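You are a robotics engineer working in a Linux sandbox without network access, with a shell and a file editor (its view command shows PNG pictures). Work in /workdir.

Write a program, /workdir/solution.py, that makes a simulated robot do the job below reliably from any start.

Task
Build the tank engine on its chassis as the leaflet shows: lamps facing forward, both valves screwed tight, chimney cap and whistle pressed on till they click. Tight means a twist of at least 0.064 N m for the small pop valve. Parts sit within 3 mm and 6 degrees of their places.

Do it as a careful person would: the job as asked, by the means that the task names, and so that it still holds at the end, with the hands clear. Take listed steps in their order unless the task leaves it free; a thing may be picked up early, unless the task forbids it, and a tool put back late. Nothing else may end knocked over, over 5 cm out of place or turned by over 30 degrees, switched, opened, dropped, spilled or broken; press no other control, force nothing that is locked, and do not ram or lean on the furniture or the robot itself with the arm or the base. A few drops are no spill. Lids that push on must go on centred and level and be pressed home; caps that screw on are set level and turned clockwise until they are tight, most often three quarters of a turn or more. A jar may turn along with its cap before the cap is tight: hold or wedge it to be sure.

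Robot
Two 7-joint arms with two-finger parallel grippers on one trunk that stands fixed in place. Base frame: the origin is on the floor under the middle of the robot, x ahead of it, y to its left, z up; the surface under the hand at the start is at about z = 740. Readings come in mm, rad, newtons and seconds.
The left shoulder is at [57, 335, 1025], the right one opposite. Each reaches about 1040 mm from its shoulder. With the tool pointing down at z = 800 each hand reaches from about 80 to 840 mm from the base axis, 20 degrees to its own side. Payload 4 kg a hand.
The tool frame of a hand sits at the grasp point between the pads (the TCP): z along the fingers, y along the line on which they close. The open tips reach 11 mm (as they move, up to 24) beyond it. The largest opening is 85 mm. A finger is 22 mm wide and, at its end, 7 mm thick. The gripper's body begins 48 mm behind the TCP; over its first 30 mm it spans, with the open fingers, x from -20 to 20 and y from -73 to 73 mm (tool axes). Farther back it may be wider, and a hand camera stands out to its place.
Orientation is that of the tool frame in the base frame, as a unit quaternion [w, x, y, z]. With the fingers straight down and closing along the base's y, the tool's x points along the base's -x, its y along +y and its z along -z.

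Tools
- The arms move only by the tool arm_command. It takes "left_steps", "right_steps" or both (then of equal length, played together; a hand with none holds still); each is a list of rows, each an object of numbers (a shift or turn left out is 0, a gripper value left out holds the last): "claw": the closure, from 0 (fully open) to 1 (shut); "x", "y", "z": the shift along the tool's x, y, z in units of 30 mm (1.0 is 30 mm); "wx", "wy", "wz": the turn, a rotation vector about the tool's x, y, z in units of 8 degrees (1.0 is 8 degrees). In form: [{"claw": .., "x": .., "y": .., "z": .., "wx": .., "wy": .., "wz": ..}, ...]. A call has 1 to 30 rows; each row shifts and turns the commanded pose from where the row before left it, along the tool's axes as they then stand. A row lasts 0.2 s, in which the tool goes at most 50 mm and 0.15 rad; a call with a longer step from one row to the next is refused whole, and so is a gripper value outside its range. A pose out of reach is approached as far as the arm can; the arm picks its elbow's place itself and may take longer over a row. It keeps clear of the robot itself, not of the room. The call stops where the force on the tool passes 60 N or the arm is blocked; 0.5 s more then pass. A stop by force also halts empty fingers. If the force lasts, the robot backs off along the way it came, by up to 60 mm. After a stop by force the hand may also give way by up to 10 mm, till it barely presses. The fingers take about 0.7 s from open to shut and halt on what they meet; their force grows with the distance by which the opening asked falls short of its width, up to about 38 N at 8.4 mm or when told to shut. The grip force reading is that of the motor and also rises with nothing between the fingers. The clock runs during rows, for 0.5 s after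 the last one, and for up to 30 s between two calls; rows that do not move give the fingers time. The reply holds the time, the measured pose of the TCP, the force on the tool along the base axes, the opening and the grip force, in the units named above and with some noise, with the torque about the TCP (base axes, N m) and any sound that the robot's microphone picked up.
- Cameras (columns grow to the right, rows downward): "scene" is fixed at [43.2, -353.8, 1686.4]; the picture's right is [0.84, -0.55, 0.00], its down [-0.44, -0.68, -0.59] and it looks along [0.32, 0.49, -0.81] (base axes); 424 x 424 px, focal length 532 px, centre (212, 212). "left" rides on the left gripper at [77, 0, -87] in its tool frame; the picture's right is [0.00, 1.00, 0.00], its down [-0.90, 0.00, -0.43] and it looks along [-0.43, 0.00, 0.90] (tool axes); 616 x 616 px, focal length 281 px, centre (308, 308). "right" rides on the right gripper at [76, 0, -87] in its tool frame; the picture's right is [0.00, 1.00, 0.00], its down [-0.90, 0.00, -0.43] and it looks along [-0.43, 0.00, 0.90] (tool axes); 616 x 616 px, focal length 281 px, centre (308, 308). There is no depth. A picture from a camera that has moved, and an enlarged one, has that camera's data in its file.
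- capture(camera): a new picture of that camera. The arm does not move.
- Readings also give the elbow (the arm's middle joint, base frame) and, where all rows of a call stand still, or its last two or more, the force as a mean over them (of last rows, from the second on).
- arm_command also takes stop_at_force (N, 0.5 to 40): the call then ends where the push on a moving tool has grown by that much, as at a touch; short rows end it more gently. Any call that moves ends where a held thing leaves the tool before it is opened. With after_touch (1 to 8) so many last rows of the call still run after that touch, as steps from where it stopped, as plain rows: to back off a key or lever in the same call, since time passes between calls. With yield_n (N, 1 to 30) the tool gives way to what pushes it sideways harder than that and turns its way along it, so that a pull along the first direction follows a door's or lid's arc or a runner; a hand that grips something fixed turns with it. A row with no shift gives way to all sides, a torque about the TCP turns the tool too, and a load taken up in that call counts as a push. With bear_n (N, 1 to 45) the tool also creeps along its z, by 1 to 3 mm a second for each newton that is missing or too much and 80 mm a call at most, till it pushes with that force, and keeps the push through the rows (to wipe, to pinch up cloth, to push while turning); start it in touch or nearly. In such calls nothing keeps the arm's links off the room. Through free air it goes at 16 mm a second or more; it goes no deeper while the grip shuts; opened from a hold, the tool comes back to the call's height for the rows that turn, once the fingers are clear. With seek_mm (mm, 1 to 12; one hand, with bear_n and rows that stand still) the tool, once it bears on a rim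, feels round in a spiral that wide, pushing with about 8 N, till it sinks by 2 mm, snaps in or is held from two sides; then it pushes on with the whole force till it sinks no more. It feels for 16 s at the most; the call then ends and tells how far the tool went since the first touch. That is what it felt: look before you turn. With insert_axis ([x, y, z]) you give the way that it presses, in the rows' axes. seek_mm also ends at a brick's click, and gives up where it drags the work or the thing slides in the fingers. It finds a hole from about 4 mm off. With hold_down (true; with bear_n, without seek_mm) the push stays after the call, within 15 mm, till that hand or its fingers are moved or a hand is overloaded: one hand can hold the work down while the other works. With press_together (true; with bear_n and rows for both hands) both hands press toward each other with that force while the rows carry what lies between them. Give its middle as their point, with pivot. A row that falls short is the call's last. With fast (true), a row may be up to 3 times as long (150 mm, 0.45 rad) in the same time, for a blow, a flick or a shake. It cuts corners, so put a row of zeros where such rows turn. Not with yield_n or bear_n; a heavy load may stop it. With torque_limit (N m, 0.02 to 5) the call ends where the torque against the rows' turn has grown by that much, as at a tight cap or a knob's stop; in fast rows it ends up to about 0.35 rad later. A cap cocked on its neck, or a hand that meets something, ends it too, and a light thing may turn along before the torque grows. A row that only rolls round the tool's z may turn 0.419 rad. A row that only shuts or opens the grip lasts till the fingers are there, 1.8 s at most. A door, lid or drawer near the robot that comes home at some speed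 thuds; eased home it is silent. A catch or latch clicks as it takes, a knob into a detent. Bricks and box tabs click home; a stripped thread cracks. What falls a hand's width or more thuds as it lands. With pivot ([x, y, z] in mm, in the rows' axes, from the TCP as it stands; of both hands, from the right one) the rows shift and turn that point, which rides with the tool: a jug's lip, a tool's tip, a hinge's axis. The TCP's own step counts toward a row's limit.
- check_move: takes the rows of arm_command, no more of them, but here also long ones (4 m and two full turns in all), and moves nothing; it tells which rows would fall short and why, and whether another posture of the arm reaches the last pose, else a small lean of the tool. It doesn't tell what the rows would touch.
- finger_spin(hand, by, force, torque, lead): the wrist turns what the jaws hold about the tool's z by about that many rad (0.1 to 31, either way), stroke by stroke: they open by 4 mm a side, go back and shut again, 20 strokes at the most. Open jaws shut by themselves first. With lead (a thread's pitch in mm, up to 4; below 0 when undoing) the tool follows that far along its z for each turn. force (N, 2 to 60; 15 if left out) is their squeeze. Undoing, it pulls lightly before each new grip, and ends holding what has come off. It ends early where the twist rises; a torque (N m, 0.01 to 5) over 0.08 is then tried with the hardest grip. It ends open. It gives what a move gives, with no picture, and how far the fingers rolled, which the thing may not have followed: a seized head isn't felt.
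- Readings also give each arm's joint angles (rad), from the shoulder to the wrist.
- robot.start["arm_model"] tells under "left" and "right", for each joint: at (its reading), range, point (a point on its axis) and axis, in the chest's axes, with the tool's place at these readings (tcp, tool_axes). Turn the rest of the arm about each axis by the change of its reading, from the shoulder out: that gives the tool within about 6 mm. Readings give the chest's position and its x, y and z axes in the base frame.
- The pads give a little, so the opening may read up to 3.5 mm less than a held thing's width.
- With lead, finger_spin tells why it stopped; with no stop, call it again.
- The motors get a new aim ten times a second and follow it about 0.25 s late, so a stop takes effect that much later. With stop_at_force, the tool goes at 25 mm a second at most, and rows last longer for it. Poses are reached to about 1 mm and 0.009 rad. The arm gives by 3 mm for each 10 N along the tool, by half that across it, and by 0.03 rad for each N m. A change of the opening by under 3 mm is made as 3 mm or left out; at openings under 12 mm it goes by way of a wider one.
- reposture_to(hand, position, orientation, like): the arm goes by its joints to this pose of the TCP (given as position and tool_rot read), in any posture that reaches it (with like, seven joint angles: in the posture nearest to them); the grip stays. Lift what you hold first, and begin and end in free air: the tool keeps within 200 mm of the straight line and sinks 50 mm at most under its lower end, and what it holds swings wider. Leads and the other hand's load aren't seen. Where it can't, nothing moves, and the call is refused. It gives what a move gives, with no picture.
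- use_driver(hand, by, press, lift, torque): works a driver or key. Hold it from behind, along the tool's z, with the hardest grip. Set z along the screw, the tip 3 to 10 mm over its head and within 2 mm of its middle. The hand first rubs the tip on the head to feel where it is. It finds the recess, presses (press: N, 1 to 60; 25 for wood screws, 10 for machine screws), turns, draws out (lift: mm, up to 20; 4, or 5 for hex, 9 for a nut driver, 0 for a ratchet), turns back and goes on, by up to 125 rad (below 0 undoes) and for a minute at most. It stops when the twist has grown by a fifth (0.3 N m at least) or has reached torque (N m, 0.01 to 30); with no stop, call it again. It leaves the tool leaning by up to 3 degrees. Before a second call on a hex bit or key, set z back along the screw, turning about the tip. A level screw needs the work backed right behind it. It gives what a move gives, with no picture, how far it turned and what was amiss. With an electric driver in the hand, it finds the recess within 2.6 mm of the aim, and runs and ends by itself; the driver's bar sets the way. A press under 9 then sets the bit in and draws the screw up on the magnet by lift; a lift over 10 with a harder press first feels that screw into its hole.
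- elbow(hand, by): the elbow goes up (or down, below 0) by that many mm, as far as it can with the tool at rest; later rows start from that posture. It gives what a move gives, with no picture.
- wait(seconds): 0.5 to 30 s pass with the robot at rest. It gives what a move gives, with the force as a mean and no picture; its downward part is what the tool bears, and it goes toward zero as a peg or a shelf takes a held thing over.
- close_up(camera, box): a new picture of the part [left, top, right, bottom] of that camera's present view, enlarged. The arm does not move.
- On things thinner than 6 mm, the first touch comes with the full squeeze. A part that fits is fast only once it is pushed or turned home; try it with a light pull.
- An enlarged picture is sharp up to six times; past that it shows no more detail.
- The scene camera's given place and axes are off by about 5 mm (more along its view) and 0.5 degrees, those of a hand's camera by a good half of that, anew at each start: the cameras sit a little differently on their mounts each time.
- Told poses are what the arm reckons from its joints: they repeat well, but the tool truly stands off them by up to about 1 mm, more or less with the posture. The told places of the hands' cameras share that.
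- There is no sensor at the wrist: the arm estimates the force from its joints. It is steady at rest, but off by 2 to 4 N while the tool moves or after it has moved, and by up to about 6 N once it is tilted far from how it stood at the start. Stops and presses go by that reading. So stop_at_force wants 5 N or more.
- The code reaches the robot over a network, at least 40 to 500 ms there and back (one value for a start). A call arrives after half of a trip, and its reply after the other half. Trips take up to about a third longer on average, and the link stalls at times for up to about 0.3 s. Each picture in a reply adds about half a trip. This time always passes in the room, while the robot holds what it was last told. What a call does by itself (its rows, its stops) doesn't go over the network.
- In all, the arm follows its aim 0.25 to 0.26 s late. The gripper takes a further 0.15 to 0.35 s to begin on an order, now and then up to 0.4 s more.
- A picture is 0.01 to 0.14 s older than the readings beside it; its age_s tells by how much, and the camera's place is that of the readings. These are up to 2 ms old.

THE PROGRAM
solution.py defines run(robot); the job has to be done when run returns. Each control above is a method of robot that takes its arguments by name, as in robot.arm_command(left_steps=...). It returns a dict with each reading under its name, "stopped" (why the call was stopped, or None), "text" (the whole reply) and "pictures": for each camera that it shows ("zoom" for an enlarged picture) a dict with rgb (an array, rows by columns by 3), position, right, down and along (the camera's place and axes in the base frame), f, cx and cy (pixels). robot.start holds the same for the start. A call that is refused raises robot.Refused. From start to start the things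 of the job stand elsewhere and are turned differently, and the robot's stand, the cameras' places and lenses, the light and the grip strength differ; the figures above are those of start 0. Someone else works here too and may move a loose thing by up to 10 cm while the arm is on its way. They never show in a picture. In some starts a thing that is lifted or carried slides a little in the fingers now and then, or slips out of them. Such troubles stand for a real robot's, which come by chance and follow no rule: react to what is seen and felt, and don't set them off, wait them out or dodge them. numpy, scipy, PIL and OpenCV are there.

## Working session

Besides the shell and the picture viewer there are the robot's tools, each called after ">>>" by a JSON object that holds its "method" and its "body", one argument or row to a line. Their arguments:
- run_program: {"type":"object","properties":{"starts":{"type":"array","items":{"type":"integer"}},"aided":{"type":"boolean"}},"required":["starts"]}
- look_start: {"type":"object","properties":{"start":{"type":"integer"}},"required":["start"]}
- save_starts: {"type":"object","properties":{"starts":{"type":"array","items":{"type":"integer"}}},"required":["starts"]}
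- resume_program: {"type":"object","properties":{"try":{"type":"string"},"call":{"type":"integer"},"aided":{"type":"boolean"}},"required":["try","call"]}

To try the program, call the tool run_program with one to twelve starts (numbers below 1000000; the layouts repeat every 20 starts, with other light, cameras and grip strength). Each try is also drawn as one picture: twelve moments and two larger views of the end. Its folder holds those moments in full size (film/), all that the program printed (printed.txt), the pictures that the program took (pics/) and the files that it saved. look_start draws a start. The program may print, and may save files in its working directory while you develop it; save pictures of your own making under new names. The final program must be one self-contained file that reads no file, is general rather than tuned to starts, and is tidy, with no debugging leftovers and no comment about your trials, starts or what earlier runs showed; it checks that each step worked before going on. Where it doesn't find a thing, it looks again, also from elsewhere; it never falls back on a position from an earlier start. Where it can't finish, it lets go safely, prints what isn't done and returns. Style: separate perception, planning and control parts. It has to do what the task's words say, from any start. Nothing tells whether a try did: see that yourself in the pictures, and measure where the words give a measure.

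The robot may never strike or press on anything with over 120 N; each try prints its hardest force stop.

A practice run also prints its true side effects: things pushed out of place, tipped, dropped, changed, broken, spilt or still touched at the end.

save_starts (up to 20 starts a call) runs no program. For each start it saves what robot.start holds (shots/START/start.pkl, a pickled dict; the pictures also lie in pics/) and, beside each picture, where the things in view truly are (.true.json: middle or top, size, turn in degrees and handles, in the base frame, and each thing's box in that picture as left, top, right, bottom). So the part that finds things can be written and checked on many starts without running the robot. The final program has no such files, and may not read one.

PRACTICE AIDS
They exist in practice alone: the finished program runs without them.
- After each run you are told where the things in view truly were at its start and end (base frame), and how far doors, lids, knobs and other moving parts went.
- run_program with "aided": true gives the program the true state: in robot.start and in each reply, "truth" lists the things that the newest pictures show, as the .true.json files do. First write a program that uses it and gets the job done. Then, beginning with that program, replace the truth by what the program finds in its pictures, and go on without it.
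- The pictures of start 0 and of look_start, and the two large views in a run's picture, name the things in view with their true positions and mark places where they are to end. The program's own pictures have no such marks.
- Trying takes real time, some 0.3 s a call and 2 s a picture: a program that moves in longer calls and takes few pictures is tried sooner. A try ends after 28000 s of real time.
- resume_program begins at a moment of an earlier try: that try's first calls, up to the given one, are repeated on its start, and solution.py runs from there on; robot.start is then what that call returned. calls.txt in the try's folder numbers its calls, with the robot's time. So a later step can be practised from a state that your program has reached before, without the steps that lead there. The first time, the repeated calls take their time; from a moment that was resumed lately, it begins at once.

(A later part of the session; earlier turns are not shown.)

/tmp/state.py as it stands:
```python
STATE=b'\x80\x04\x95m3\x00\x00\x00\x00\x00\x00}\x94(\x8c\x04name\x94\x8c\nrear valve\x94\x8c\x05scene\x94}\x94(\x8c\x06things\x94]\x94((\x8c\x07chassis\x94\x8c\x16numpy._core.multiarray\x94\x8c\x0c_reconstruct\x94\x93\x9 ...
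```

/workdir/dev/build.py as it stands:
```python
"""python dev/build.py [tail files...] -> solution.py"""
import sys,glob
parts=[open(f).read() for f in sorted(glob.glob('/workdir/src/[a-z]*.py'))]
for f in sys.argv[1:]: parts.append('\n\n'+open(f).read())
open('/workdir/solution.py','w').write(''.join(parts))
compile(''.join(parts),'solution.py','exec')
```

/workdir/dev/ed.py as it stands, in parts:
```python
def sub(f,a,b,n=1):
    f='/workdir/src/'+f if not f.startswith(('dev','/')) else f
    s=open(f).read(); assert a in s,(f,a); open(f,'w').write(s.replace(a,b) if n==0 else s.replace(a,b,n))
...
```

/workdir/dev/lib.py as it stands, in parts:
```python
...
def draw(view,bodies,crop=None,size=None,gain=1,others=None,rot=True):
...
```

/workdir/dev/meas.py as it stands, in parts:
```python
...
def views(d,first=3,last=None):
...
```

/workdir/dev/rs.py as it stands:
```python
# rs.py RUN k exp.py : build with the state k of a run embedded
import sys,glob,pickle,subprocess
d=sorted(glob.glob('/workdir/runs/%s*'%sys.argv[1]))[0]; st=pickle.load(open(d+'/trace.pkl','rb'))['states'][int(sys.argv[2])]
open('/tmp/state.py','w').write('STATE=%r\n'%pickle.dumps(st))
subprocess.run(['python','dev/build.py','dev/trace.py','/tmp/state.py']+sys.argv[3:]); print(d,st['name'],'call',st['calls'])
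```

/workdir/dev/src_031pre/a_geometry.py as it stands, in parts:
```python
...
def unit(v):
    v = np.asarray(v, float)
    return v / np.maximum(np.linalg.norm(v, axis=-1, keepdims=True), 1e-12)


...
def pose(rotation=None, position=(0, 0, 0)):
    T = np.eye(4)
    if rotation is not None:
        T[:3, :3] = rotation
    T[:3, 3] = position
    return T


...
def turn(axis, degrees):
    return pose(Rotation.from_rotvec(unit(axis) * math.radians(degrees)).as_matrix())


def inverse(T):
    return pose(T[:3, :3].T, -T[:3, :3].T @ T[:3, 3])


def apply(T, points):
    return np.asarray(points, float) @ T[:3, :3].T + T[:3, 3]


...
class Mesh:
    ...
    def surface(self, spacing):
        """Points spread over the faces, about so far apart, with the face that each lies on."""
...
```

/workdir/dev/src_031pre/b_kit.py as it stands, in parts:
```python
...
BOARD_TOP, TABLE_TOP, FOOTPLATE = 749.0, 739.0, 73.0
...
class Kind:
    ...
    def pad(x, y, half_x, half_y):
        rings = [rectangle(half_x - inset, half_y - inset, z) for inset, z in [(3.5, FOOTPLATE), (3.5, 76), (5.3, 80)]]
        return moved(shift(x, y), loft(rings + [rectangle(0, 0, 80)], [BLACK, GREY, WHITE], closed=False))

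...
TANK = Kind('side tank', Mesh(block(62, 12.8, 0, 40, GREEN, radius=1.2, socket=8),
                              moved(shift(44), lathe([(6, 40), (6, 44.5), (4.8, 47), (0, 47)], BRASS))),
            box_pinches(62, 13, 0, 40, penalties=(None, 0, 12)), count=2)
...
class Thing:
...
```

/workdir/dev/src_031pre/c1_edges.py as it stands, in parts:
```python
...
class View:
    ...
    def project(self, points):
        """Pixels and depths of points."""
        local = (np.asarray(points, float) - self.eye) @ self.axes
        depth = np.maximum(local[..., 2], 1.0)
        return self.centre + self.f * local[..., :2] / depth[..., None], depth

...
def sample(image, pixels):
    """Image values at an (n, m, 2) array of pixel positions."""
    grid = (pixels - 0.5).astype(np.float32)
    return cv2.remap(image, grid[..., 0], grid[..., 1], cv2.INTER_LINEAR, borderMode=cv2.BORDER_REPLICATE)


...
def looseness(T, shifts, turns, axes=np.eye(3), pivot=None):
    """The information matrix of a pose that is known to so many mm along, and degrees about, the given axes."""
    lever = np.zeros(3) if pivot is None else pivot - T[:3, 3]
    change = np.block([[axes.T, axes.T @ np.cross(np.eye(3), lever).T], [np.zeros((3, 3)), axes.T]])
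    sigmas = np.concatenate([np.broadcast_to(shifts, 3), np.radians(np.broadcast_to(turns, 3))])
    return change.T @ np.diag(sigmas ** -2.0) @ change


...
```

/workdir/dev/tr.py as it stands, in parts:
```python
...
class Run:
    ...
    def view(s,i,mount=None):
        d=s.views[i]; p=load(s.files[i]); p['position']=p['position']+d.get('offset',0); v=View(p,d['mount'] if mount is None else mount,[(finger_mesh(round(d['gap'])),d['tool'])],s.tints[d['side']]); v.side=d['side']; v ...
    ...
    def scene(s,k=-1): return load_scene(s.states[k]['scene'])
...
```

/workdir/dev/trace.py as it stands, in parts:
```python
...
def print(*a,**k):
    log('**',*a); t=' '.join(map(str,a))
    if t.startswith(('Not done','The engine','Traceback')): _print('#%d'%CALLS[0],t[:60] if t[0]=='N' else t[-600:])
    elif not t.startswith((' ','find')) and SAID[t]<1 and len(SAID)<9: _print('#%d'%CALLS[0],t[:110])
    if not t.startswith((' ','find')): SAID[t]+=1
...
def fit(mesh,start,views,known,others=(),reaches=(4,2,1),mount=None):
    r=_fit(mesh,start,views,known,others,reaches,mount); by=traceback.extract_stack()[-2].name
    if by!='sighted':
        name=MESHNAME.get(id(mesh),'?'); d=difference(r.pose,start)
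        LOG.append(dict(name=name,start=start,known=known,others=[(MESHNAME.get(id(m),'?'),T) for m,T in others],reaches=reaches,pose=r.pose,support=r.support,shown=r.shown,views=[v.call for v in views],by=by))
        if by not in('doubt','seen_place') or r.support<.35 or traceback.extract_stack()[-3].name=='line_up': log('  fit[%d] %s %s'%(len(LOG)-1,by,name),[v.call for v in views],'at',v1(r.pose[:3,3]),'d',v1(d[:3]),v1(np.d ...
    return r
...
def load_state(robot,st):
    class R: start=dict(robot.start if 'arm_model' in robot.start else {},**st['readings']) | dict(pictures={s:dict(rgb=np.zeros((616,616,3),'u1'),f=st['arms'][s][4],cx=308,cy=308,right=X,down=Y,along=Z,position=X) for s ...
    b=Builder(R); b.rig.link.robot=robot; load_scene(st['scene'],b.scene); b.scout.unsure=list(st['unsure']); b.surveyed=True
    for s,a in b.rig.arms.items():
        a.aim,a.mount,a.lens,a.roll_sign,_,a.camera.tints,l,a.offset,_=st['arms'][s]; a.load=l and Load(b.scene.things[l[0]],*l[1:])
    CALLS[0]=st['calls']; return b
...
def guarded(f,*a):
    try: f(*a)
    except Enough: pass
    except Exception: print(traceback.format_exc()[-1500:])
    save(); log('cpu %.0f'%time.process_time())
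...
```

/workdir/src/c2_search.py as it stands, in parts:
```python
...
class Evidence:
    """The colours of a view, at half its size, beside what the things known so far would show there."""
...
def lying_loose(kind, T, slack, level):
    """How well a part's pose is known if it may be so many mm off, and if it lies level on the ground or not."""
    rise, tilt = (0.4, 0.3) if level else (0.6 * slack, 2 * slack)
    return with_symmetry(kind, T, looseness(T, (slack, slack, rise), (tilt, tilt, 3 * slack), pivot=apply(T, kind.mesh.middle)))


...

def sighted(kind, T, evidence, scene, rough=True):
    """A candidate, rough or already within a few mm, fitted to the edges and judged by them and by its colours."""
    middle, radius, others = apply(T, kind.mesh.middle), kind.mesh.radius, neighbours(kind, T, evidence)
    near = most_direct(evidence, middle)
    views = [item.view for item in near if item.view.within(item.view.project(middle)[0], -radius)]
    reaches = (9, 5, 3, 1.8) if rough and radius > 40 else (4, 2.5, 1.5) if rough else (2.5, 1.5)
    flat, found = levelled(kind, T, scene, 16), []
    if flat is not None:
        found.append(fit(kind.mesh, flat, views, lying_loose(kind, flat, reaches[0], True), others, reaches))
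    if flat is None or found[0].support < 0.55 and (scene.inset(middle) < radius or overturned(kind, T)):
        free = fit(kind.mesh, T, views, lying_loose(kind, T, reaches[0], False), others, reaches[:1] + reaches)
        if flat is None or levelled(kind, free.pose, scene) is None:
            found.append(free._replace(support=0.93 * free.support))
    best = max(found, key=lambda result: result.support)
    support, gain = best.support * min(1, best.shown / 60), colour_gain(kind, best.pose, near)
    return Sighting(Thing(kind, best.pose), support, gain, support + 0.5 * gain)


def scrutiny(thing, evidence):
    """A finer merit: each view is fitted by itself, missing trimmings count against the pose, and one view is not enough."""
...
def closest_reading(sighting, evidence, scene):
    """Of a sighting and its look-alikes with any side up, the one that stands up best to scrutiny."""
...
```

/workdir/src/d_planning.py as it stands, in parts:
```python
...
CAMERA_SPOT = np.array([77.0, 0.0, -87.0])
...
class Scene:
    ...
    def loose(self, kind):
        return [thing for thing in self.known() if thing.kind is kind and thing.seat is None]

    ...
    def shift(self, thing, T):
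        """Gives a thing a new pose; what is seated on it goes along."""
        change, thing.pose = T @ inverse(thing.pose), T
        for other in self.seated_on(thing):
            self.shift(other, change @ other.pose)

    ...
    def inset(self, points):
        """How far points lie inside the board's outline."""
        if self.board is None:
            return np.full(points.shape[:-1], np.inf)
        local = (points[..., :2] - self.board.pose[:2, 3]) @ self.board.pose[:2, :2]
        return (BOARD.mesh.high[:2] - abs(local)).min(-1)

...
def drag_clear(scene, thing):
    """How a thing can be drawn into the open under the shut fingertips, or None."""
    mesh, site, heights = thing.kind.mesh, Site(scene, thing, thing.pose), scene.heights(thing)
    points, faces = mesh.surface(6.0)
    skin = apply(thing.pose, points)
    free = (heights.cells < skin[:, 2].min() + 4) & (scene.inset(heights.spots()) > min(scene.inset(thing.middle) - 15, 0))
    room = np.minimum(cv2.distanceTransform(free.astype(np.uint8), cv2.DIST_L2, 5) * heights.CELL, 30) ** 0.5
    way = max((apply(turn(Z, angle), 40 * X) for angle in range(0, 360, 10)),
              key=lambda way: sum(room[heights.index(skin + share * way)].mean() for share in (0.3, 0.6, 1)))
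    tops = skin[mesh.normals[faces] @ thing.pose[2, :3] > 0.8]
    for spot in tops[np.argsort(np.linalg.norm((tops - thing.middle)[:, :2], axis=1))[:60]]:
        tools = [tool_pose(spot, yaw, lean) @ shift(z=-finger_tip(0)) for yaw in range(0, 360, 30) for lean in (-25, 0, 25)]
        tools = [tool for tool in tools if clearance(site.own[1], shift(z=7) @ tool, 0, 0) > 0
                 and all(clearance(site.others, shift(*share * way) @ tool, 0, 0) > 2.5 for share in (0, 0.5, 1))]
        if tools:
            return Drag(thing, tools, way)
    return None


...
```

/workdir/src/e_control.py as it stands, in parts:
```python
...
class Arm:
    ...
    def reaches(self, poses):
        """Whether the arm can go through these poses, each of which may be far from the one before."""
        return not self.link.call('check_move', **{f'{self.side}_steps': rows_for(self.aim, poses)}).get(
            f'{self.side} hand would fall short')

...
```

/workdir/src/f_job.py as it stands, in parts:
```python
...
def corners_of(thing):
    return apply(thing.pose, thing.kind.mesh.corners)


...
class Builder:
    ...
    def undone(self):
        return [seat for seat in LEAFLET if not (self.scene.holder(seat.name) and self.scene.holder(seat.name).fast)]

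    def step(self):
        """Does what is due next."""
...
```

```bash
cd /workdir && cat > dev/exp_until.py <<'EOF'
def go(b):
    stop=STOP
    for _ in range(14):
        if b.undone()[0].name==stop: break
        try: b.step()
        except Setback as e:
            print(f'{e}'); b.scout.unsure+=[] if e.spot is None else [e.spot]
    print('The engine: at',b.undone()[0].name)
def run(robot):
    st=pickle.loads(STATE); b=load_state(robot,st); PICS[0]=0; guarded(go,b)
EOF
echo "STOP='boiler'" > /tmp/stop.py; python dev/rs.py 029_start103 3 /tmp/stop.py dev/exp_until.py; sed -n 150,158p runs/029_start103/calls.txt | cut -c1-150
```

```text
/workdir/runs/029_start103 right side tank call 154
150 254.8 s arm_command
151 254.9 s close_up
152 255.4 s check_move
153 259.8 s arm_command
154 260.0 s close_up
155 265.7 s check_move
156 270.8 s arm_command
157 271.1 s close_up
158 271.6 s check_move
```

>>> {"method": "resume_program", "body": {
  "try": "029_start103",
  "call": 154,
  "aided": true
}}

```text
start 103: the program ran to its end; ended at 577 s after 156 calls; force stops 0; side effects: none; picture: runs/031_start103/film.png
truly, at the start (base frame, mm): engine chassis middle [465.0, 250.0, 789.0], turned -90.0 degrees; side tank middle [418.0, 550.0, 772.0], turned -90.0 degrees; filler lid middle [549.0, 497.0, 755.0], turned -134.0 degrees; small sandbox middle [376.0, 169.0, 759.0], turned -63.0 degrees; engine headlamp middle [558.0, 45.0, 758.0], turned -23.0 degrees; side tank middle [478.0, 550.0, 772.0], turned -90.0 degrees; filler lid middle [360.0, 484.0, 755.0], turned -147.0 degrees; small sandbox middle [414.0, 26.0, 759.0], turned 124.0 degrees; engine headlamp middle [628.0, -4.0, 758.0], turned 27.0 degrees; smokebox middle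 [570.0, -4.0, 792.0], turned -90.0 degrees; engine boiler middle [612.0, 256.0, 795.0], turned -69.0 degrees; chimney middle [412.0, -25.0, 767.0], turned 170.0 degrees; brass dome cover middle [508.0, -51.0, 763.0], turned -26.0 degrees; coal bunker middle [620.0, 575.0, 774.0], turned 0.0 degrees; coal load middle [545.0, 580.0, 758.0], turned 167.0 degrees; engine cab middle [621.0, 428.0, 793.0], turned 0.0 degrees
truly, at the end (base frame, mm): engine chassis middle [465.0, 250.0, 789.0], turned -90.0 degrees; side tank middle [386.0, 433.0, 768.0], turned -121.0 degrees; filler lid middle [549.0, 497.0, 755.0], turned -134.0 degrees; small sandbox middle [376.0, 169.0, 759.0], turned -63.0 degrees; engine headlamp middle [558.0, 45.0, 758.0], turned -23.0 degrees; side tank middle [507.0, 250.0, 845.0], turned -90.0 degrees; filler lid middle [436.0, 591.0, 755.0], turned -128.0 degrees; small sandbox middle [414.0, 26.0, 759.0], turned 124.0 degrees; smokebox middle [570.0, -4.0, 792.0], turned -90.0 degrees; engine boiler middle [612.0, 256.0, 795.0], turned -69.0 degrees; chimney middle [412.0, -25.0, 767.0], turned 170.0 degrees; brass dome cover middle [508.0, -51.0, 763.0], turned -26.0 degrees; coal bunker middle [620.0, 575.0, 774.0], turned 0.0 degrees; coal load middle [545.0, 580.0, 758.0], turned 167.0 degrees; engine cab middle [621.0, 428.0, 793.0], turned 0.0 degrees; cab roof middle [675.0, -88.0, 762.0], turned -86.0 degrees
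#163 no grip is free for the right side tank
#310 The engine: at right side tank
```

```bash
cd /workdir && grep -v -E "^  (fit|pres|read)|check" runs/031_start103/trace.txt | cut -c1-200 | head -70; ls runs/031_start103/pics | head -5
```

```text
== [0] right side tank  call 154
   #156 arm_ l n28  t268 [408.8 569.9 912.2] F [0 0 1] q[-1.2 0.7 -0.7 1.5 0.1 1.3 2.2] g 85.1 0.1  
   #159 arm_ l n7  t270 [315.5 546.6 913.0] F [0 -0 -0] q[-1.5 0.4 -0.6 2.0 -0.1 0.9 2.0] g 85.1 0.1  
   #162 arm_ l n20  t276 [374.0 289.4 912.8] F [0 0 0] q[0.8 0.3 0.4 2.1 0.3 0.9 -2.1] g 85.1 0.1  
  READ side tank [386.6 432.4 761.1] yaw -122 up [-0.00 0.69 -0.73] s0.58 g0.73 M0.86 FLIP from [0.0 0.7 0.7]
** no grip is free for the right side tank
   #165 arm_ l n19  t287 [291.4 563.6 965.4] F [-1 -0 0] q[-1.1 0.3 0.1 1.9 -0.4 1.2 2.2] g 85.1 0.1  
   #168 arm_ l n17  t292 [320.9 283.7 965.6] F [1 0 1] q[-1.4 -0.6 -1.3 2.2 -0.3 1.0 -1.0] g 85.1 0.1  
   #170 repo l n0 like=[-1.2 -0.4 -1.0 2.0 -0.2 1.1 -1.0] t295 [366.8 324.4 1062.5] F [-1 2 2] q[-1.2 -0.4 -1.0 2.0 -0.2 1.1 -0.9] g 85.1 0.0  
   #171 repo l n0 like=[-1.1 -0.2 -0.7 1.8 -0.2 1.2 -1.0] t297 [387.8 419.8 1117.7] F [-1 0 2] q[-1.1 -0.2 -0.7 1.8 -0.2 1.2 -1.0] g 85.1 0.1  
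   #172 repo l n0 like=[-1.0 0.1 -0.3 1.6 -0.1 1.3 -1.0] t299 [383.3 541.3 1117.2] F [1 -1 1] q[-1.0 0.1 -0.4 1.6 -0.1 1.3 -1.0] g 85.1 0.0  
   #173 repo l n0 like=[-0.8 0.3 0.0 1.4 0.0 1.4 -1.0] t300 [352.4 654.5 1079.9] F [1 1 1] q[-0.8 0.3 0.0 1.4 -0.0 1.5 -1.0] g 85.1 0.0  
   #175 arm_ l n11  t304 [431.4 275.8 964.3] F [-1 0 1] q[0.2 0.4 -0.3 1.7 0.4 1.3 -2.5] g 85.1 0.0  
find[0] views [3, 5] of 0 NOT [] leads [] 1s
== [1] right side tank  call 176
   #178 arm_ l n22  t312 [298.0 542.4 903.5] F [1 -2 0] q[-2.0 0.9 -1.5 2.1 0.6 1.0 1.1] g 85.1 0.0  
   #181 arm_ l n20  t317 [384.0 291.4 904.7] F [-0 2 0] q[0.3 0.4 -0.2 2.0 0.5 1.0 -2.3] g 85.1 0.1  
   #184 arm_ l n9  t320 [507.1 360.0 903.1] F [-0 3 -0] q[0.1 0.7 0.1 1.4 0.1 1.4 -2.7] g 85.1 0.0  
  READ side tank [385.4 432.8 763.5] yaw -121 up [0.00 0.71 -0.71] s0.42 g0.79 M0.77 
** no grip is free for the right side tank
   #187 arm_ l n27  t329 [276.4 553.8 965.2] F [1 -0 1] q[-2.0 0.4 -1.2 2.0 0.0 1.0 1.7] g 85.1 0.1  
   #189 repo l n0 like=[-1.7 0.4 -0.9 1.8 0.0 1.1 1.7] t332 [289.3 587.4 971.2] F [0 0 0] q[-1.7 0.4 -0.8 1.8 0.0 1.2 1.7] g 85.1 0.1  
   #190 repo l n0 like=[-1.4 0.4 -0.6 1.7 0.0 1.2 1.7] t334 [306.9 618.2 991.4] F [1 0 1] q[-1.4 0.4 -0.6 1.7 -0.0 1.2 1.7] g 85.1 0.1  
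   #191 repo l n0 like=[-1.1 0.3 -0.3 1.5 0.0 1.3 1.7] t335 [328.8 642.0 1027.7] F [-0 0 -1] q[-1.1 0.3 -0.3 1.5 -0.0 1.4 1.7] g 85.1 0.0  
   #192 repo l n0 like=[-0.8 0.3 0.0 1.4 0.0 1.4 1.7] t337 [352.7 654.1 1079.9] F [-2 1 1] q[-0.8 0.3 -0.0 1.4 0.0 1.4 1.7] g 85.1 0.1  
   #194 arm_ l n17  t342 [335.1 278.2 965.5] F [1 1 2] q[0.4 0.1 -0.2 2.1 0.4 1.1 -2.1] g 85.1 0.1  
   #197 arm_ l n22  t348 [379.9 595.8 965.7] F [0 -0 0] q[-1.1 0.6 -0.4 1.5 -0.1 1.4 2.3] g 85.1 0.0  
find[1] views [9, 11] of 0 NOT [] leads [] 1s
== [2] right side tank  call 198
   #200 arm_ l n23  t357 [349.4 296.8 906.5] F [0 -0 2] q[1.0 0.2 0.6 2.2 0.3 0.8 -2.0] g 85.1 0.1  
   #203 arm_ l n7  t360 [445.0 305.1 906.4] F [-0 2 1] q[0.8 0.6 0.7 1.7 -0.0 1.1 -2.1] g 85.1 0.0  
   #206 arm_ l n22  t366 [285.8 533.4 907.0] F [-0 -0 0] q[-1.6 0.3 -0.6 2.1 -0.3 0.8 2.0] g 85.1 0.0  
  READ side tank [386.1 432.9 762.6] yaw -120 up [0.01 0.71 -0.71] s0.45 g0.79 M0.80 
** no grip is free for the right side tank
   #209 arm_ l n17  t374 [352.2 273.4 964.6] F [0 1 -0] q[0.3 0.2 -0.3 2.0 0.5 1.1 -2.2] g 85.1 0.1  
   #212 arm_ l n12  t378 [536.7 372.1 965.0] F [-0 1 0] q[0.0 0.7 0.1 1.1 0.1 1.7 -2.7] g 85.1 0.1  
   #215 arm_ l n28  t385 [265.2 541.5 965.6] F [0 1 1] q[-2.1 0.4 -1.2 2.0 -0.0 1.0 1.7] g 85.1 0.0  
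find[2] views [15, 17] of 0 NOT [] leads [] 1s
== [3] right side tank  call 216
   #217 repo l n0 like=[-1.8 0.4 -0.9 1.9 -0.0 1.1 1.7] t391 [280.6 578.4 975.7] F [0 -1 1] q[-1.8 0.3 -0.9 1.9 -0.0 1.1 1.7] g 85.1 0.2  
   #218 repo l n0 like=[-1.5 0.3 -0.6 1.7 -0.0 1.2 1.7] t392 [300.2 612.5 996.0] F [2 1 -3] q[-1.5 0.3 -0.6 1.7 -0.0 1.2 1.7] g 85.1 0.0  
   #219 repo l n0 like=[-1.2 0.3 -0.3 1.6 -0.0 1.3 1.7] t394 [324.9 639.7 1030.2] F [0 0 -0] q[-1.2 0.3 -0.3 1.6 -0.0 1.3 1.7] g 85.1 0.0  
   #220 repo l n0 like=[-0.8 0.3 0.0 1.4 0.0 1.4 1.7] t396 [353.6 654.6 1080.2] F [-0 1 1] q[-0.8 0.3 -0.0 1.4 0.0 1.5 1.7] g 85.1 0.0  
   #222 arm_ l n18  t401 [364.4 293.4 905.8] F [-0 0 -1] q[1.1 0.3 0.7 2.2 0.2 0.8 -1.9] g 85.1 0.0  
   #225 arm_ l n22  t407 [357.8 571.5 905.3] F [-2 1 1] q[-1.3 0.6 -0.6 1.7 -0.0 1.1 2.2] g 85.1 0.0  
   #228 arm_ l n7  t410 [277.0 521.1 905.3] F [0 2 1] q[-1.6 0.3 -0.5 2.2 -0.3 0.8 2.0] g 85.1 0.1  
  READ side tank [386.3 432.7 761.8] yaw -121 up [0.00 0.69 -0.72] s0.47 g0.68 M0.71 
** no grip is free for the right side tank
   #231 arm_ l n23  t418 [477.4 298.4 965.2] F [-1 3 -0] q[0.6 0.6 0.5 1.5 0.0 1.4 -2.2] g 85.1 0.1  
   #234 arm_ l n25  t424 [295.3 567.5 964.8] F [-2 0 1] q[-1.5 0.3 -0.5 1.9 -0.2 1.1 2.1] g 85.1 0.0  
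   #237 arm_ l n20  t431 [369.3 270.8 965.5] F [-2 2 2] q[0.2 0.2 -0.4 2.0 0.5 1.2 -2.3] g 85.1 0.0  
find[3] views [21, 23] of 0 NOT [] leads [] 1s
== [4] right side tank  call 238
   #240 arm_ l n27  t439 [441.7 561.9 904.5] F [-0 0 0] q[-1.2 1.0 -1.1 1.4 0.5 1.5 2.1] g 85.1 0.0  
   #243 arm_ l n9  t442 [301.4 545.9 905.1] F [-2 -1 1] q[-1.8 0.6 -1.1 2.0 0.2 0.9 1.6] g 85.1 0.0  
   #246 arm_ l n20  t448 [378.4 291.5 905.0] F [-2 2 -1] q[0.5 0.3 0.1 2.1 0.4 0.9 -2.2] g 85.1 0.1  
  READ side tank [386.2 432.6 761.8] yaw -122 up [-0.01 0.69 -0.72] s0.48 g0.77 M0.85 
** no grip is free for the right side tank
   #249 arm_ l n22  t457 [330.6 585.1 966.2] F [-0 -0 -0] q[-1.7 0.7 -1.1 1.7 0.2 1.3 1.8] g 85.1 0.0  
   #252 arm_ l n7  t460 [244.9 513.6 965.7] F [0 0 0] q[-2.5 0.2 -1.4 2.2 -0.3 1.0 1.8] g 85.1 0.1  
   #254 repo l n0 like=[-2.1 0.2 -1.0 2.0 -0.2 1.1 1.8] t463 [264.4 557.7 992.1] F [-1 -1 0] q[-2.0 0.2 -1.0 2.0 -0.2 1.1 1.8] g 85.1 0.0  
   #255 repo l n0 like=[-1.7 0.2 -0.7 1.8 -0.1 1.2 1.8] t465 [286.6 599.0 1015.3] F [-2 1 1] q[-1.6 0.2 -0.6 1.8 -0.1 1.2 1.8] g 85.1 0.0  
   #256 repo l n0 like=[-1.2 0.3 -0.3 1.6 -0.1 1.3 1.8] t467 [315.2 633.2 1040.7] F [-0 1 1] q[-1.2 0.3 -0.3 1.6 -0.1 1.3 1.8] g 85.1 0.1  
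   #257 repo l n0 like=[-0.8 0.3 0.0 1.4 0.0 1.4 1.8] t469 [353.3 655.0 1080.3] F [-1 -0 -0] q[-0.8 0.3 0.0 1.4 -0.0 1.4 1.8] g 85.1 0.1  
   #259 arm_ l n20  t474 [385.6 269.8 964.5] F [-1 2 1] q[1.0 0.3 0.7 1.9 0.2 1.1 -2.0] g 85.1 0.0  
find[4] views [27, 29] of 0 NOT [] leads [] 1s
== [5] right side tank  call 260
   #262 arm_ l n19  t483 [289.8 535.9 904.3] F [-1 -0 0] q[-0.8 0.3 0.3 2.1 -0.6 1.0 2.4] g 85.1 0.0  
   #265 arm_ l n10  t486 [353.6 653.3 1080.1] F [0 1 -1] q[-0.6 0.3 0.3 1.4 -0.1 1.5 2.2] g 85.1 0.1  
   #267 arm_ r n21  t492 [393.1 291.7 904.5] F [1 0 -0] q[0.8 0.9 -0.4 1.1 0.1 0.9 0.5] g 85.1 0.1  
180_zoom.json
180_zoom.png
184_zoom.json
184_zoom.png
187_zoom.json
```

```bash
cd /workdir && cat > /tmp/v2.py <<'EOF'
exec(open('/workdir/dev/tr.py').read())
r=Run('031_start103'); ims=[]; sc=r.scene(1); t=sc.loose(TANK)[0]; print(t,t.pose)
for i in (0,1,2,6,7,8): ims.append(draw(r.view(i),[t.body],crop=1.5,size=400,gain=1.3))
cv2.imwrite('view/a.png',np.vstack([np.hstack(ims[i:i+3]) for i in range(0,len(ims),3)])[...,::-1])
EOF
python /tmp/v2.py
```

```text
side tank[387. 432. 761.] [[ -0.51  -0.62  -0.59 400.39]
 [ -0.86   0.37   0.36 423.99]
 [ -0.     0.69  -0.73 778.16]
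 [  0.     0.     0.     1.  ]]
```

View /workdir/view/a.png

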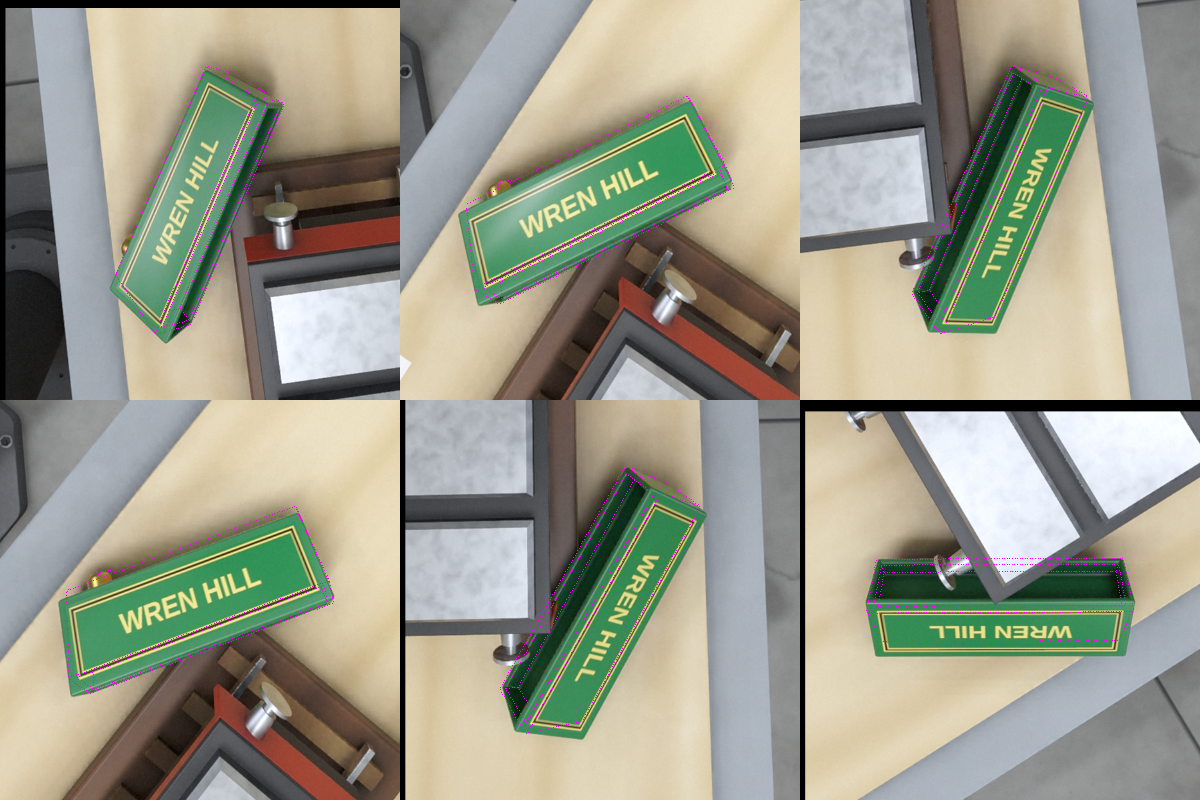

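```bash
cd /workdir && cat > /tmp/e4.py <<'EOF'
exec(open('/workdir/dev/ed.py').read())
sub('c2_search.py',"""        free = fit(kind.mesh, T, views, lying_loose(kind, T, reaches[0], False), others, reaches[:1] + reaches)
""","""        free = tilted_fit(kind, T, views, scene, others, reaches)
""")
sub('c2_search.py',"""def sighted(kind""",'''def tilted_fit(kind, T, views, scene, others, reaches):
    """A fit of a part that may lean on something. If it ends up in the ground, it is done again with that corner on the surface."""
    found = fit(kind.mesh, T, views, lying_loose(kind, T, reaches[0], False), others, reaches[:1] + reaches)
    corners = apply(found.pose, kind.mesh.corners)
    depths = np.where(scene.inset(corners) > 3, BOARD_TOP, TABLE_TOP) - corners[:, 2]
    if depths.max() < 2.5:
        return found
    T, foot = shift(z=depths.max()) @ found.pose, corners[depths.argmax()] + Z * depths.max()
    known = lying_loose(kind, T, 2 * reaches[0], False) + looseness(T, (1e3, 1e3, 0.4), 1e3, pivot=foot)
    return fit(kind.mesh, T, views, known, others, reaches[:1] + reaches)


def sighted(kind''')
sub('d_planning.py',"@ thing.pose[2, :3] > 0.8]","@ thing.pose[2, :3] > 0.6]")
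EOF
python /tmp/e4.py; cat > /tmp/v2.py <<'EOF'
exec(open('/workdir/dev/tr.py').read())
r=Run('031_start103'); ims=[]; sc=r.scene(0); t=sc.loose(TANK)[0]; print(t,t.pose[2,:3])
for vs in ((0,1,2),(6,7,8),(12,13,14),(18,19,20)):
    ev=[Evidence(r.view(i),sc.known(t)) for i in vs]
    s=closest_reading(sighted(TANK,t.pose,ev,sc),ev,sc); print(s.thing,s.thing.pose[2,:3],s[1:],corners_of(s.thing)[:,2].min())
    if len(ims)<6: ims+=[draw(e.view,[s.thing.body],crop=1.3,size=400,gain=1.3) for e in ev]
cv2.imwrite('view/a.png',np.vstack([np.hstack(ims[i:i+3]) for i in range(0,len(ims),3)])[...,::-1])
EOF
python /tmp/v2.py
```

```text
side tank[391. 429. 770.] [-0.02  0.88  0.48]
side tank[386. 432. 764.] [ 0.08  0.71 -0.7 ] (0.4128394102405777, 0.6993552205836813, np.float64(0.7351640269359419)) 739.1881910139837
side tank[385. 433. 765.] [-0.07  0.73 -0.68] (0.39302162405637553, 0.7818692116127219, np.float64(0.7330095743238156)) 740.4679328759389
side tank[386. 434. 764.] [-0.07  0.73 -0.68] (0.4093352720995437, 0.7756197537408945, np.float64(0.6883684044734751)) 739.6321730308819
side tank[386. 434. 764.] [-0.08  0.71 -0.69] (0.43622875349514795, 0.6780747502262292, np.float64(0.6494196769262427)) 738.5447740390489
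```

View /workdir/view/a.png

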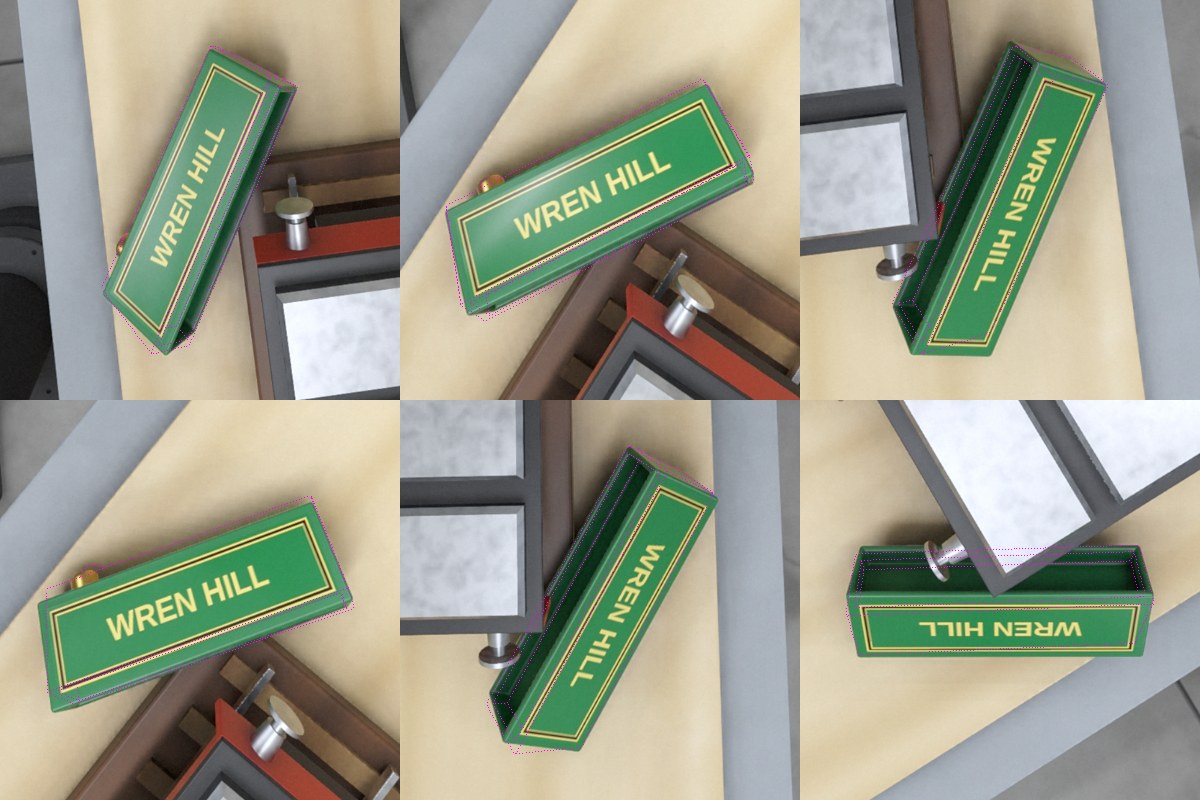

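```bash
cd /workdir && cat > /tmp/v2.py <<'EOF'
exec(open('/workdir/dev/tr.py').read())
r=Run('031_start103'); ims=[]; sc=r.scene(1); t=sc.loose(TANK)[0]; print(t,t.pose[2,:3])
for vs in ((0,1,2),(6,7,8)):
    ev=[Evidence(r.view(i),sc.known(t)) for i in vs]; best=None
    for a in (-50,-40,-30,-20,-10,0):
        m=np.array([0,0,20.]); T=t.pose@shift(*m)@turn(X,a)@shift(*-m); T=shift(z=749-apply(T,TANK.mesh.corners)[:,2].min())@T
        s=sighted(TANK,T,ev,sc); M=scrutiny(s.thing,ev); print(a,T[2,:3],s.thing,s.thing.pose[2,:3],np.round(s[1:],2),round(M,2),corners_of(s.thing)[:,2].min().round())
        if best is None or M>best[0]: best=M,s
    ims+=[draw(e.view,[best[1].thing.body],crop=1.3,size=400,gain=1.3) for e in ev]
cv2.imwrite('view/a.png',np.vstack([np.hstack(ims[i:i+3]) for i in range(0,len(ims),3)])[...,::-1])
EOF
python /tmp/v2.py
```

```text
side tank[387. 432. 761.] [-0.    0.69 -0.73]
-50 [-0.    1.    0.06] side tank[387. 432. 761.] [-0.  1. -0.] [0.5  0.72 0.86] 0.67 748.0
-40 [-0.    0.99 -0.12] side tank[387. 432. 761.] [-0.  1. -0.] [0.49 0.72 0.85] 0.68 748.0
-30 [-0.    0.96 -0.29] side tank[387. 432. 760.] [-0.    1.   -0.04] [0.54 0.74 0.91] 0.68 747.0
-20 [-0.    0.89 -0.45] side tank[386. 432. 764.] [ 0.08  0.71 -0.7 ] [0.41 0.7  0.76] 0.74 739.0
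-10 [-0.   0.8 -0.6] side tank[386. 432. 764.] [ 0.08  0.7  -0.71] [0.43 0.71 0.78] 0.76 738.0
0 [-0.    0.69 -0.73] side tank[386. 432. 764.] [ 0.08  0.7  -0.71] [0.43 0.71 0.78] 0.76 738.0
-50 [-0.    1.    0.06] side tank[387. 433. 761.] [-0.    1.    0.01] [0.5  0.78 0.89] 0.7 748.0
-40 [-0.    0.99 -0.12] side tank[387. 433. 761.] [-0.    1.    0.01] [0.5  0.78 0.89] 0.71 748.0
-30 [-0.    0.96 -0.29] side tank[386. 433. 762.] [0.02 1.   0.07] [0.46 0.76 0.84] 0.62 746.0
-20 [-0.    0.89 -0.45] side tank[385. 433. 764.] [-0.07  0.73 -0.68] [0.39 0.78 0.78] 0.74 740.0
-10 [-0.   0.8 -0.6] side tank[385. 433. 765.] [-0.07  0.73 -0.68] [0.39 0.78 0.78] 0.73 741.0
0 [-0.    0.69 -0.73] side tank[385. 433. 765.] [-0.07  0.73 -0.68] [0.39 0.78 0.78] 0.73 741.0
```

```bash
cd /workdir && cat > /tmp/v2.py <<'EOF'
exec(open('/workdir/dev/tr.py').read())
r=Run('031_start103'); ims=[]; sc=r.scene(1); t=sc.loose(TANK)[0]; print(t,t.pose[2,:3])
m=np.array([0,0,20.]); T=t.pose@shift(*m)@turn(X,-20)@shift(*-m); T=shift(z=749-apply(T,TANK.mesh.corners)[:,2].min())@T
print(Thing(TANK,T))
for i in (0,1,2):
    v=r.view(i); print(v.eye,v.side); ims.append(draw(v,[(TANK.mesh,T)],crop=1.15,size=500,gain=1.5))
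for i in (0,1,2): ims.append(draw(r.view(i),[t.body],crop=1.15,size=500,gain=1.5))
cv2.imwrite('view/a.png',np.vstack([np.hstack(ims[i:i+3]) for i in range(0,len(ims),3)])[...,::-1])
EOF
python /tmp/v2.py
```

```text
side tank[387. 432. 761.] [-0.    0.69 -0.73]
side tank[386. 433. 768.]
[ 404.71  533.53 1022.32] left
[ 335.99  517.86 1023.4 ] left
[ 376.29  324.56 1023.1 ] left
```

View /workdir/view/a.png

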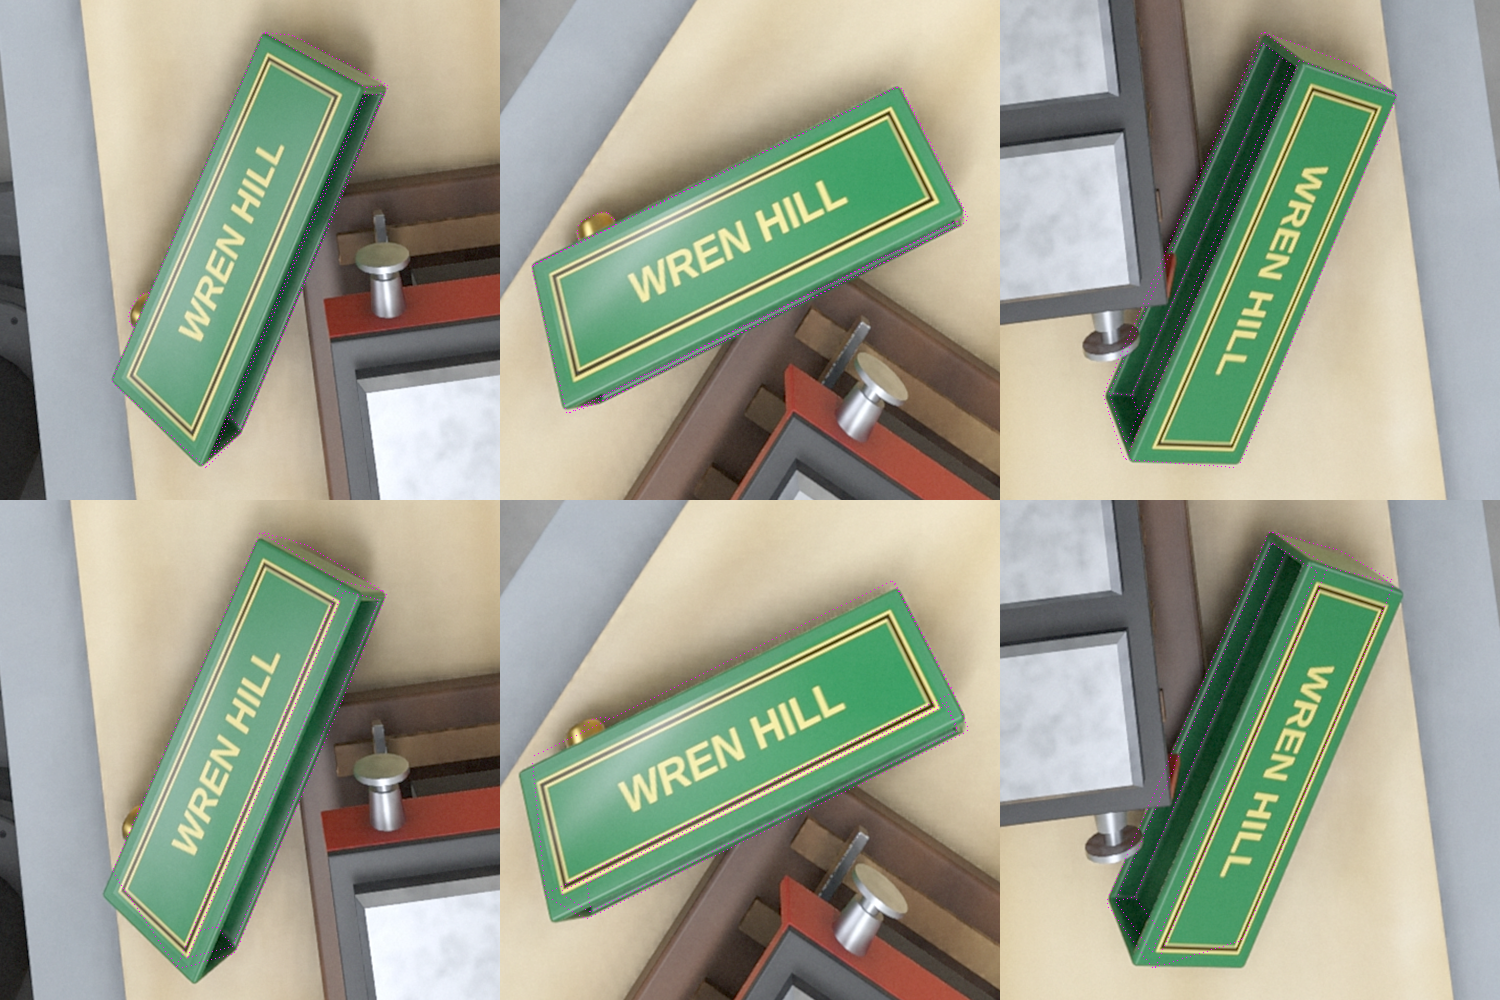

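```bash
cd /workdir && cat > /tmp/v3.py <<'EOF'
exec(open('/workdir/dev/tr.py').read())
def rectify(v,T,o,u,w,nu,nw,s=8):
    a,b=np.meshgrid(np.arange(-nu*s,nu*s)/s+.5/s,-(np.arange(-nw*s,nw*s)/s+.5/s)); P=apply(T,np.array(o)+a[...,None]*u+b[...,None]*w)
    im=sample(v.rgb,v.project(P)[0]).copy()
    for k in range(-int(nu//10),int(nu//10)+1): im[:8,int((nu+10*k)*s)-1]=255
    for k in range(-int(nw//10),int(nw//10)+1): im[int((nw+10*k)*s)-1,:8]=255
    return im
r=Run('031_start103'); sc=r.scene(1); t=sc.loose(TANK)[0]
m=np.array([0,0,20.]); T=t.pose@shift(*m)@turn(X,-20)@shift(*-m); T=shift(z=749-apply(T,TANK.mesh.corners)[:,2].min())@T
ev=[Evidence(r.view(i),sc.known(t)) for i in (0,1,2)]
s=sighted(TANK,T,ev,sc,False); print(s.thing,s.thing.pose[2,:3],s[1:],scrutiny(s.thing,ev))
v=r.view(1); f=fit(TANK.mesh,s.thing.pose,[v],looseness(T,1,1,pivot=s.thing.middle),(),(1.5,1))
im=rectify(v,f.pose,(0,12.8,20),-X,Z,66,24)
cv2.imwrite('view/a.png',im[...,::-1])
g=im[:,int(66*8)+30*8:int(66*8)+50*8].mean(1); print([(round(44-(i+.5)/8,1),int(c[0])) for i,c in enumerate(g) if i%3==0 and (i<110 or i>280)])
g=im[150:230].mean(0); print([(round((i+.5)/8-66,1),int(c[0])) for i,c in enumerate(g) if i%3==0 and (i<110 or i>940)])
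EOF
python /tmp/v3.py
```

```text
side tank[386. 433. 767.] [-0.    0.86 -0.51] (0.5959310675799456, 0.7890806657545685, 0.9904714004572299) 0.9730821038545193
[(43.9, 131), (43.6, 128), (43.2, 124), (42.8, 119), (42.4, 115), (42.1, 112), (41.7, 108), (41.3, 104), (40.9, 103), (40.6, 101), (40.2, 98), (39.8, 94), (39.4, 77), (39.1, 52), (38.7, 49), (38.3, 50), (37.9, 49), (37.6, 49), (37.2, 50), (36.8, 50), (36.4, 49), (36.1, 45), (35.7, 41), (35.3, 43), (34.9, 65), (34.6, 150), (34.2, 229), (33.8, 190), (33.4, 78), (33.1, 54), (32.7, 153), (32.3, 232), (31.9, 185), (31.6, 84), (31.2, 44), (30.8, 38), (30.4, 37), (8.7, 37), (8.3, 38), (7.9, 46), (7.6, 105), (7.2, 210), (6.8, 174), (6.4, 57), (6.1, 51), (5.7, 163), (5.3, 241), (4.9, 210), (4.6, 101), (4.2, 47), (3.8, 41), (3.4, 47), (3.1, 53), (2.7, 54), (2.3, 53), (1.9, 54), (1.6, 55), (1.2, 56), (0.8, 72), (0.4, 86), (0.1, 57), (-0.3, 43), (-0.7, 44), (-1.1, 36), (-1.4, 41), (-1.8, 62), (-2.2, 52), (-2.6, 35), (-2.9, 65), (-3.3, 129), (-3.7, 143)]
[(-65.9, 191), (-65.6, 190), (-65.2, 190), (-64.8, 187), (-64.4, 186), (-64.1, 185), (-63.7, 185), (-63.3, 185), (-62.9, 185), (-62.6, 185), (-62.2, 183), (-61.8, 144), (-61.4, 73), (-61.1, 54), (-60.7, 57), (-60.3, 56), (-59.9, 55), (-59.6, 54), (-59.2, 53), (-58.8, 54), (-58.4, 65), (-58.1, 73), (-57.7, 75), (-57.3, 105), (-56.9, 168), (-56.6, 190), (-56.2, 138), (-55.8, 79), (-55.4, 104), (-55.1, 170), (-54.7, 193), (-54.3, 137), (-53.9, 83), (-53.6, 74), (-53.2, 74), (-52.8, 75), (-52.4, 76), (51.8, 31), (52.2, 32), (52.6, 32), (52.9, 33), (53.3, 36), (53.7, 54), (54.1, 113), (54.4, 158), (54.8, 140), (55.2, 71), (55.6, 68), (55.9, 162), (56.3, 222), (56.7, 196), (57.1, 102), (57.4, 45), (57.8, 37), (58.2, 41), (58.6, 47), (58.9, 48), (59.3, 48), (59.7, 49), (60.1, 48), (60.4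, 50), (60.8, 53), (61.2, 49), (61.6, 52), (61.9, 94), (62.3, 135), (62.7, 141), (63.1, 142), (63.4, 143), (63.8, 144), (64.2, 146), (64.6, 148), (64.9, 150), (65.3, 153), (65.7, 155)]
```

View /workdir/view/a.png

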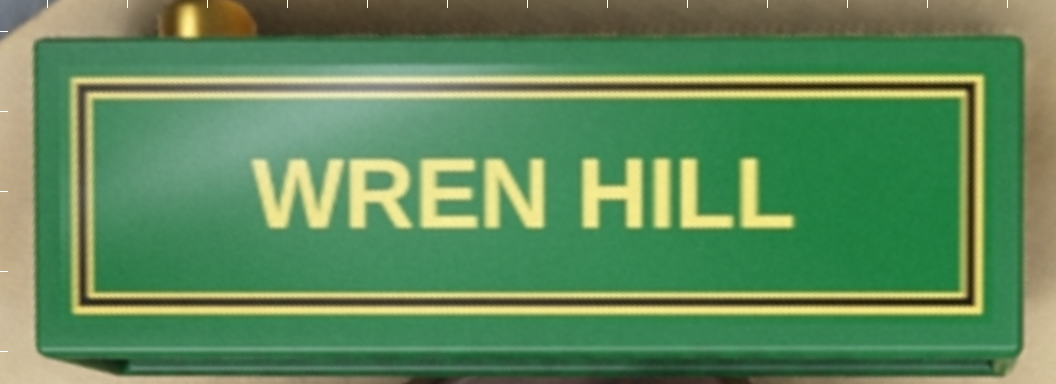

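```bash
cd /workdir && cat > /tmp/v4.py <<'EOF'
exec(open('/tmp/v3.py').read().split("r=Run(")[0])
out=[]
faces={'bunker':[((0,s*54,25),-s*X,Z,26,29) for s in (1,-1)]+[((s*22,0,25),s*Y,Z,58,29) for s in (1,-1)],
       'cab':[((0,s*54,44),-s*X,Z,32,48) for s in (1,-1)]+[((s*28,0,44),s*Y,Z,58,48) for s in (1,-1)]}
best={}
for name in ('030_start0','028_start21','028_start55'):
    r=Run(name)
    for l in r.log:
        if l['name'] in faces and l['support']>.45 and len(l['views'])==1:
            d=r.views[l['views'][0]]; eye=apply(inverse(l['pose'])@d['tool'],CAMERA_SPOT)
            for j,(o,u,w,nu,nw) in enumerate(faces[l['name']]):
                c=unit(eye-o)@np.cross(u,w)
                if c>best.get((l['name'],j//2),(0,))[0]: best[l['name'],j//2]=(c,r,l,j)
for key,(c,r,l,j) in sorted(best.items()):
    print(key,c,r.dir); im=rectify(r.view(l['views'][0]),l['pose'],*faces[key[0]][j],s=4); out.append(np.pad(im,((0,400-im.shape[0]),(0,4),(0,0))))
cv2.imwrite('view/a.png',np.hstack(out)[...,::-1])
EOF
python /tmp/v4.py
```

```text
('bunker', 0) 0.2665095726713708 /workdir/runs/028_start55
('bunker', 1) 0.6318312475548414 /workdir/runs/028_start21
('cab', 0) 0.299596620044553 /workdir/runs/028_start21
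('cab', 1) 0.3559175016592756 /workdir/runs/028_start55
```

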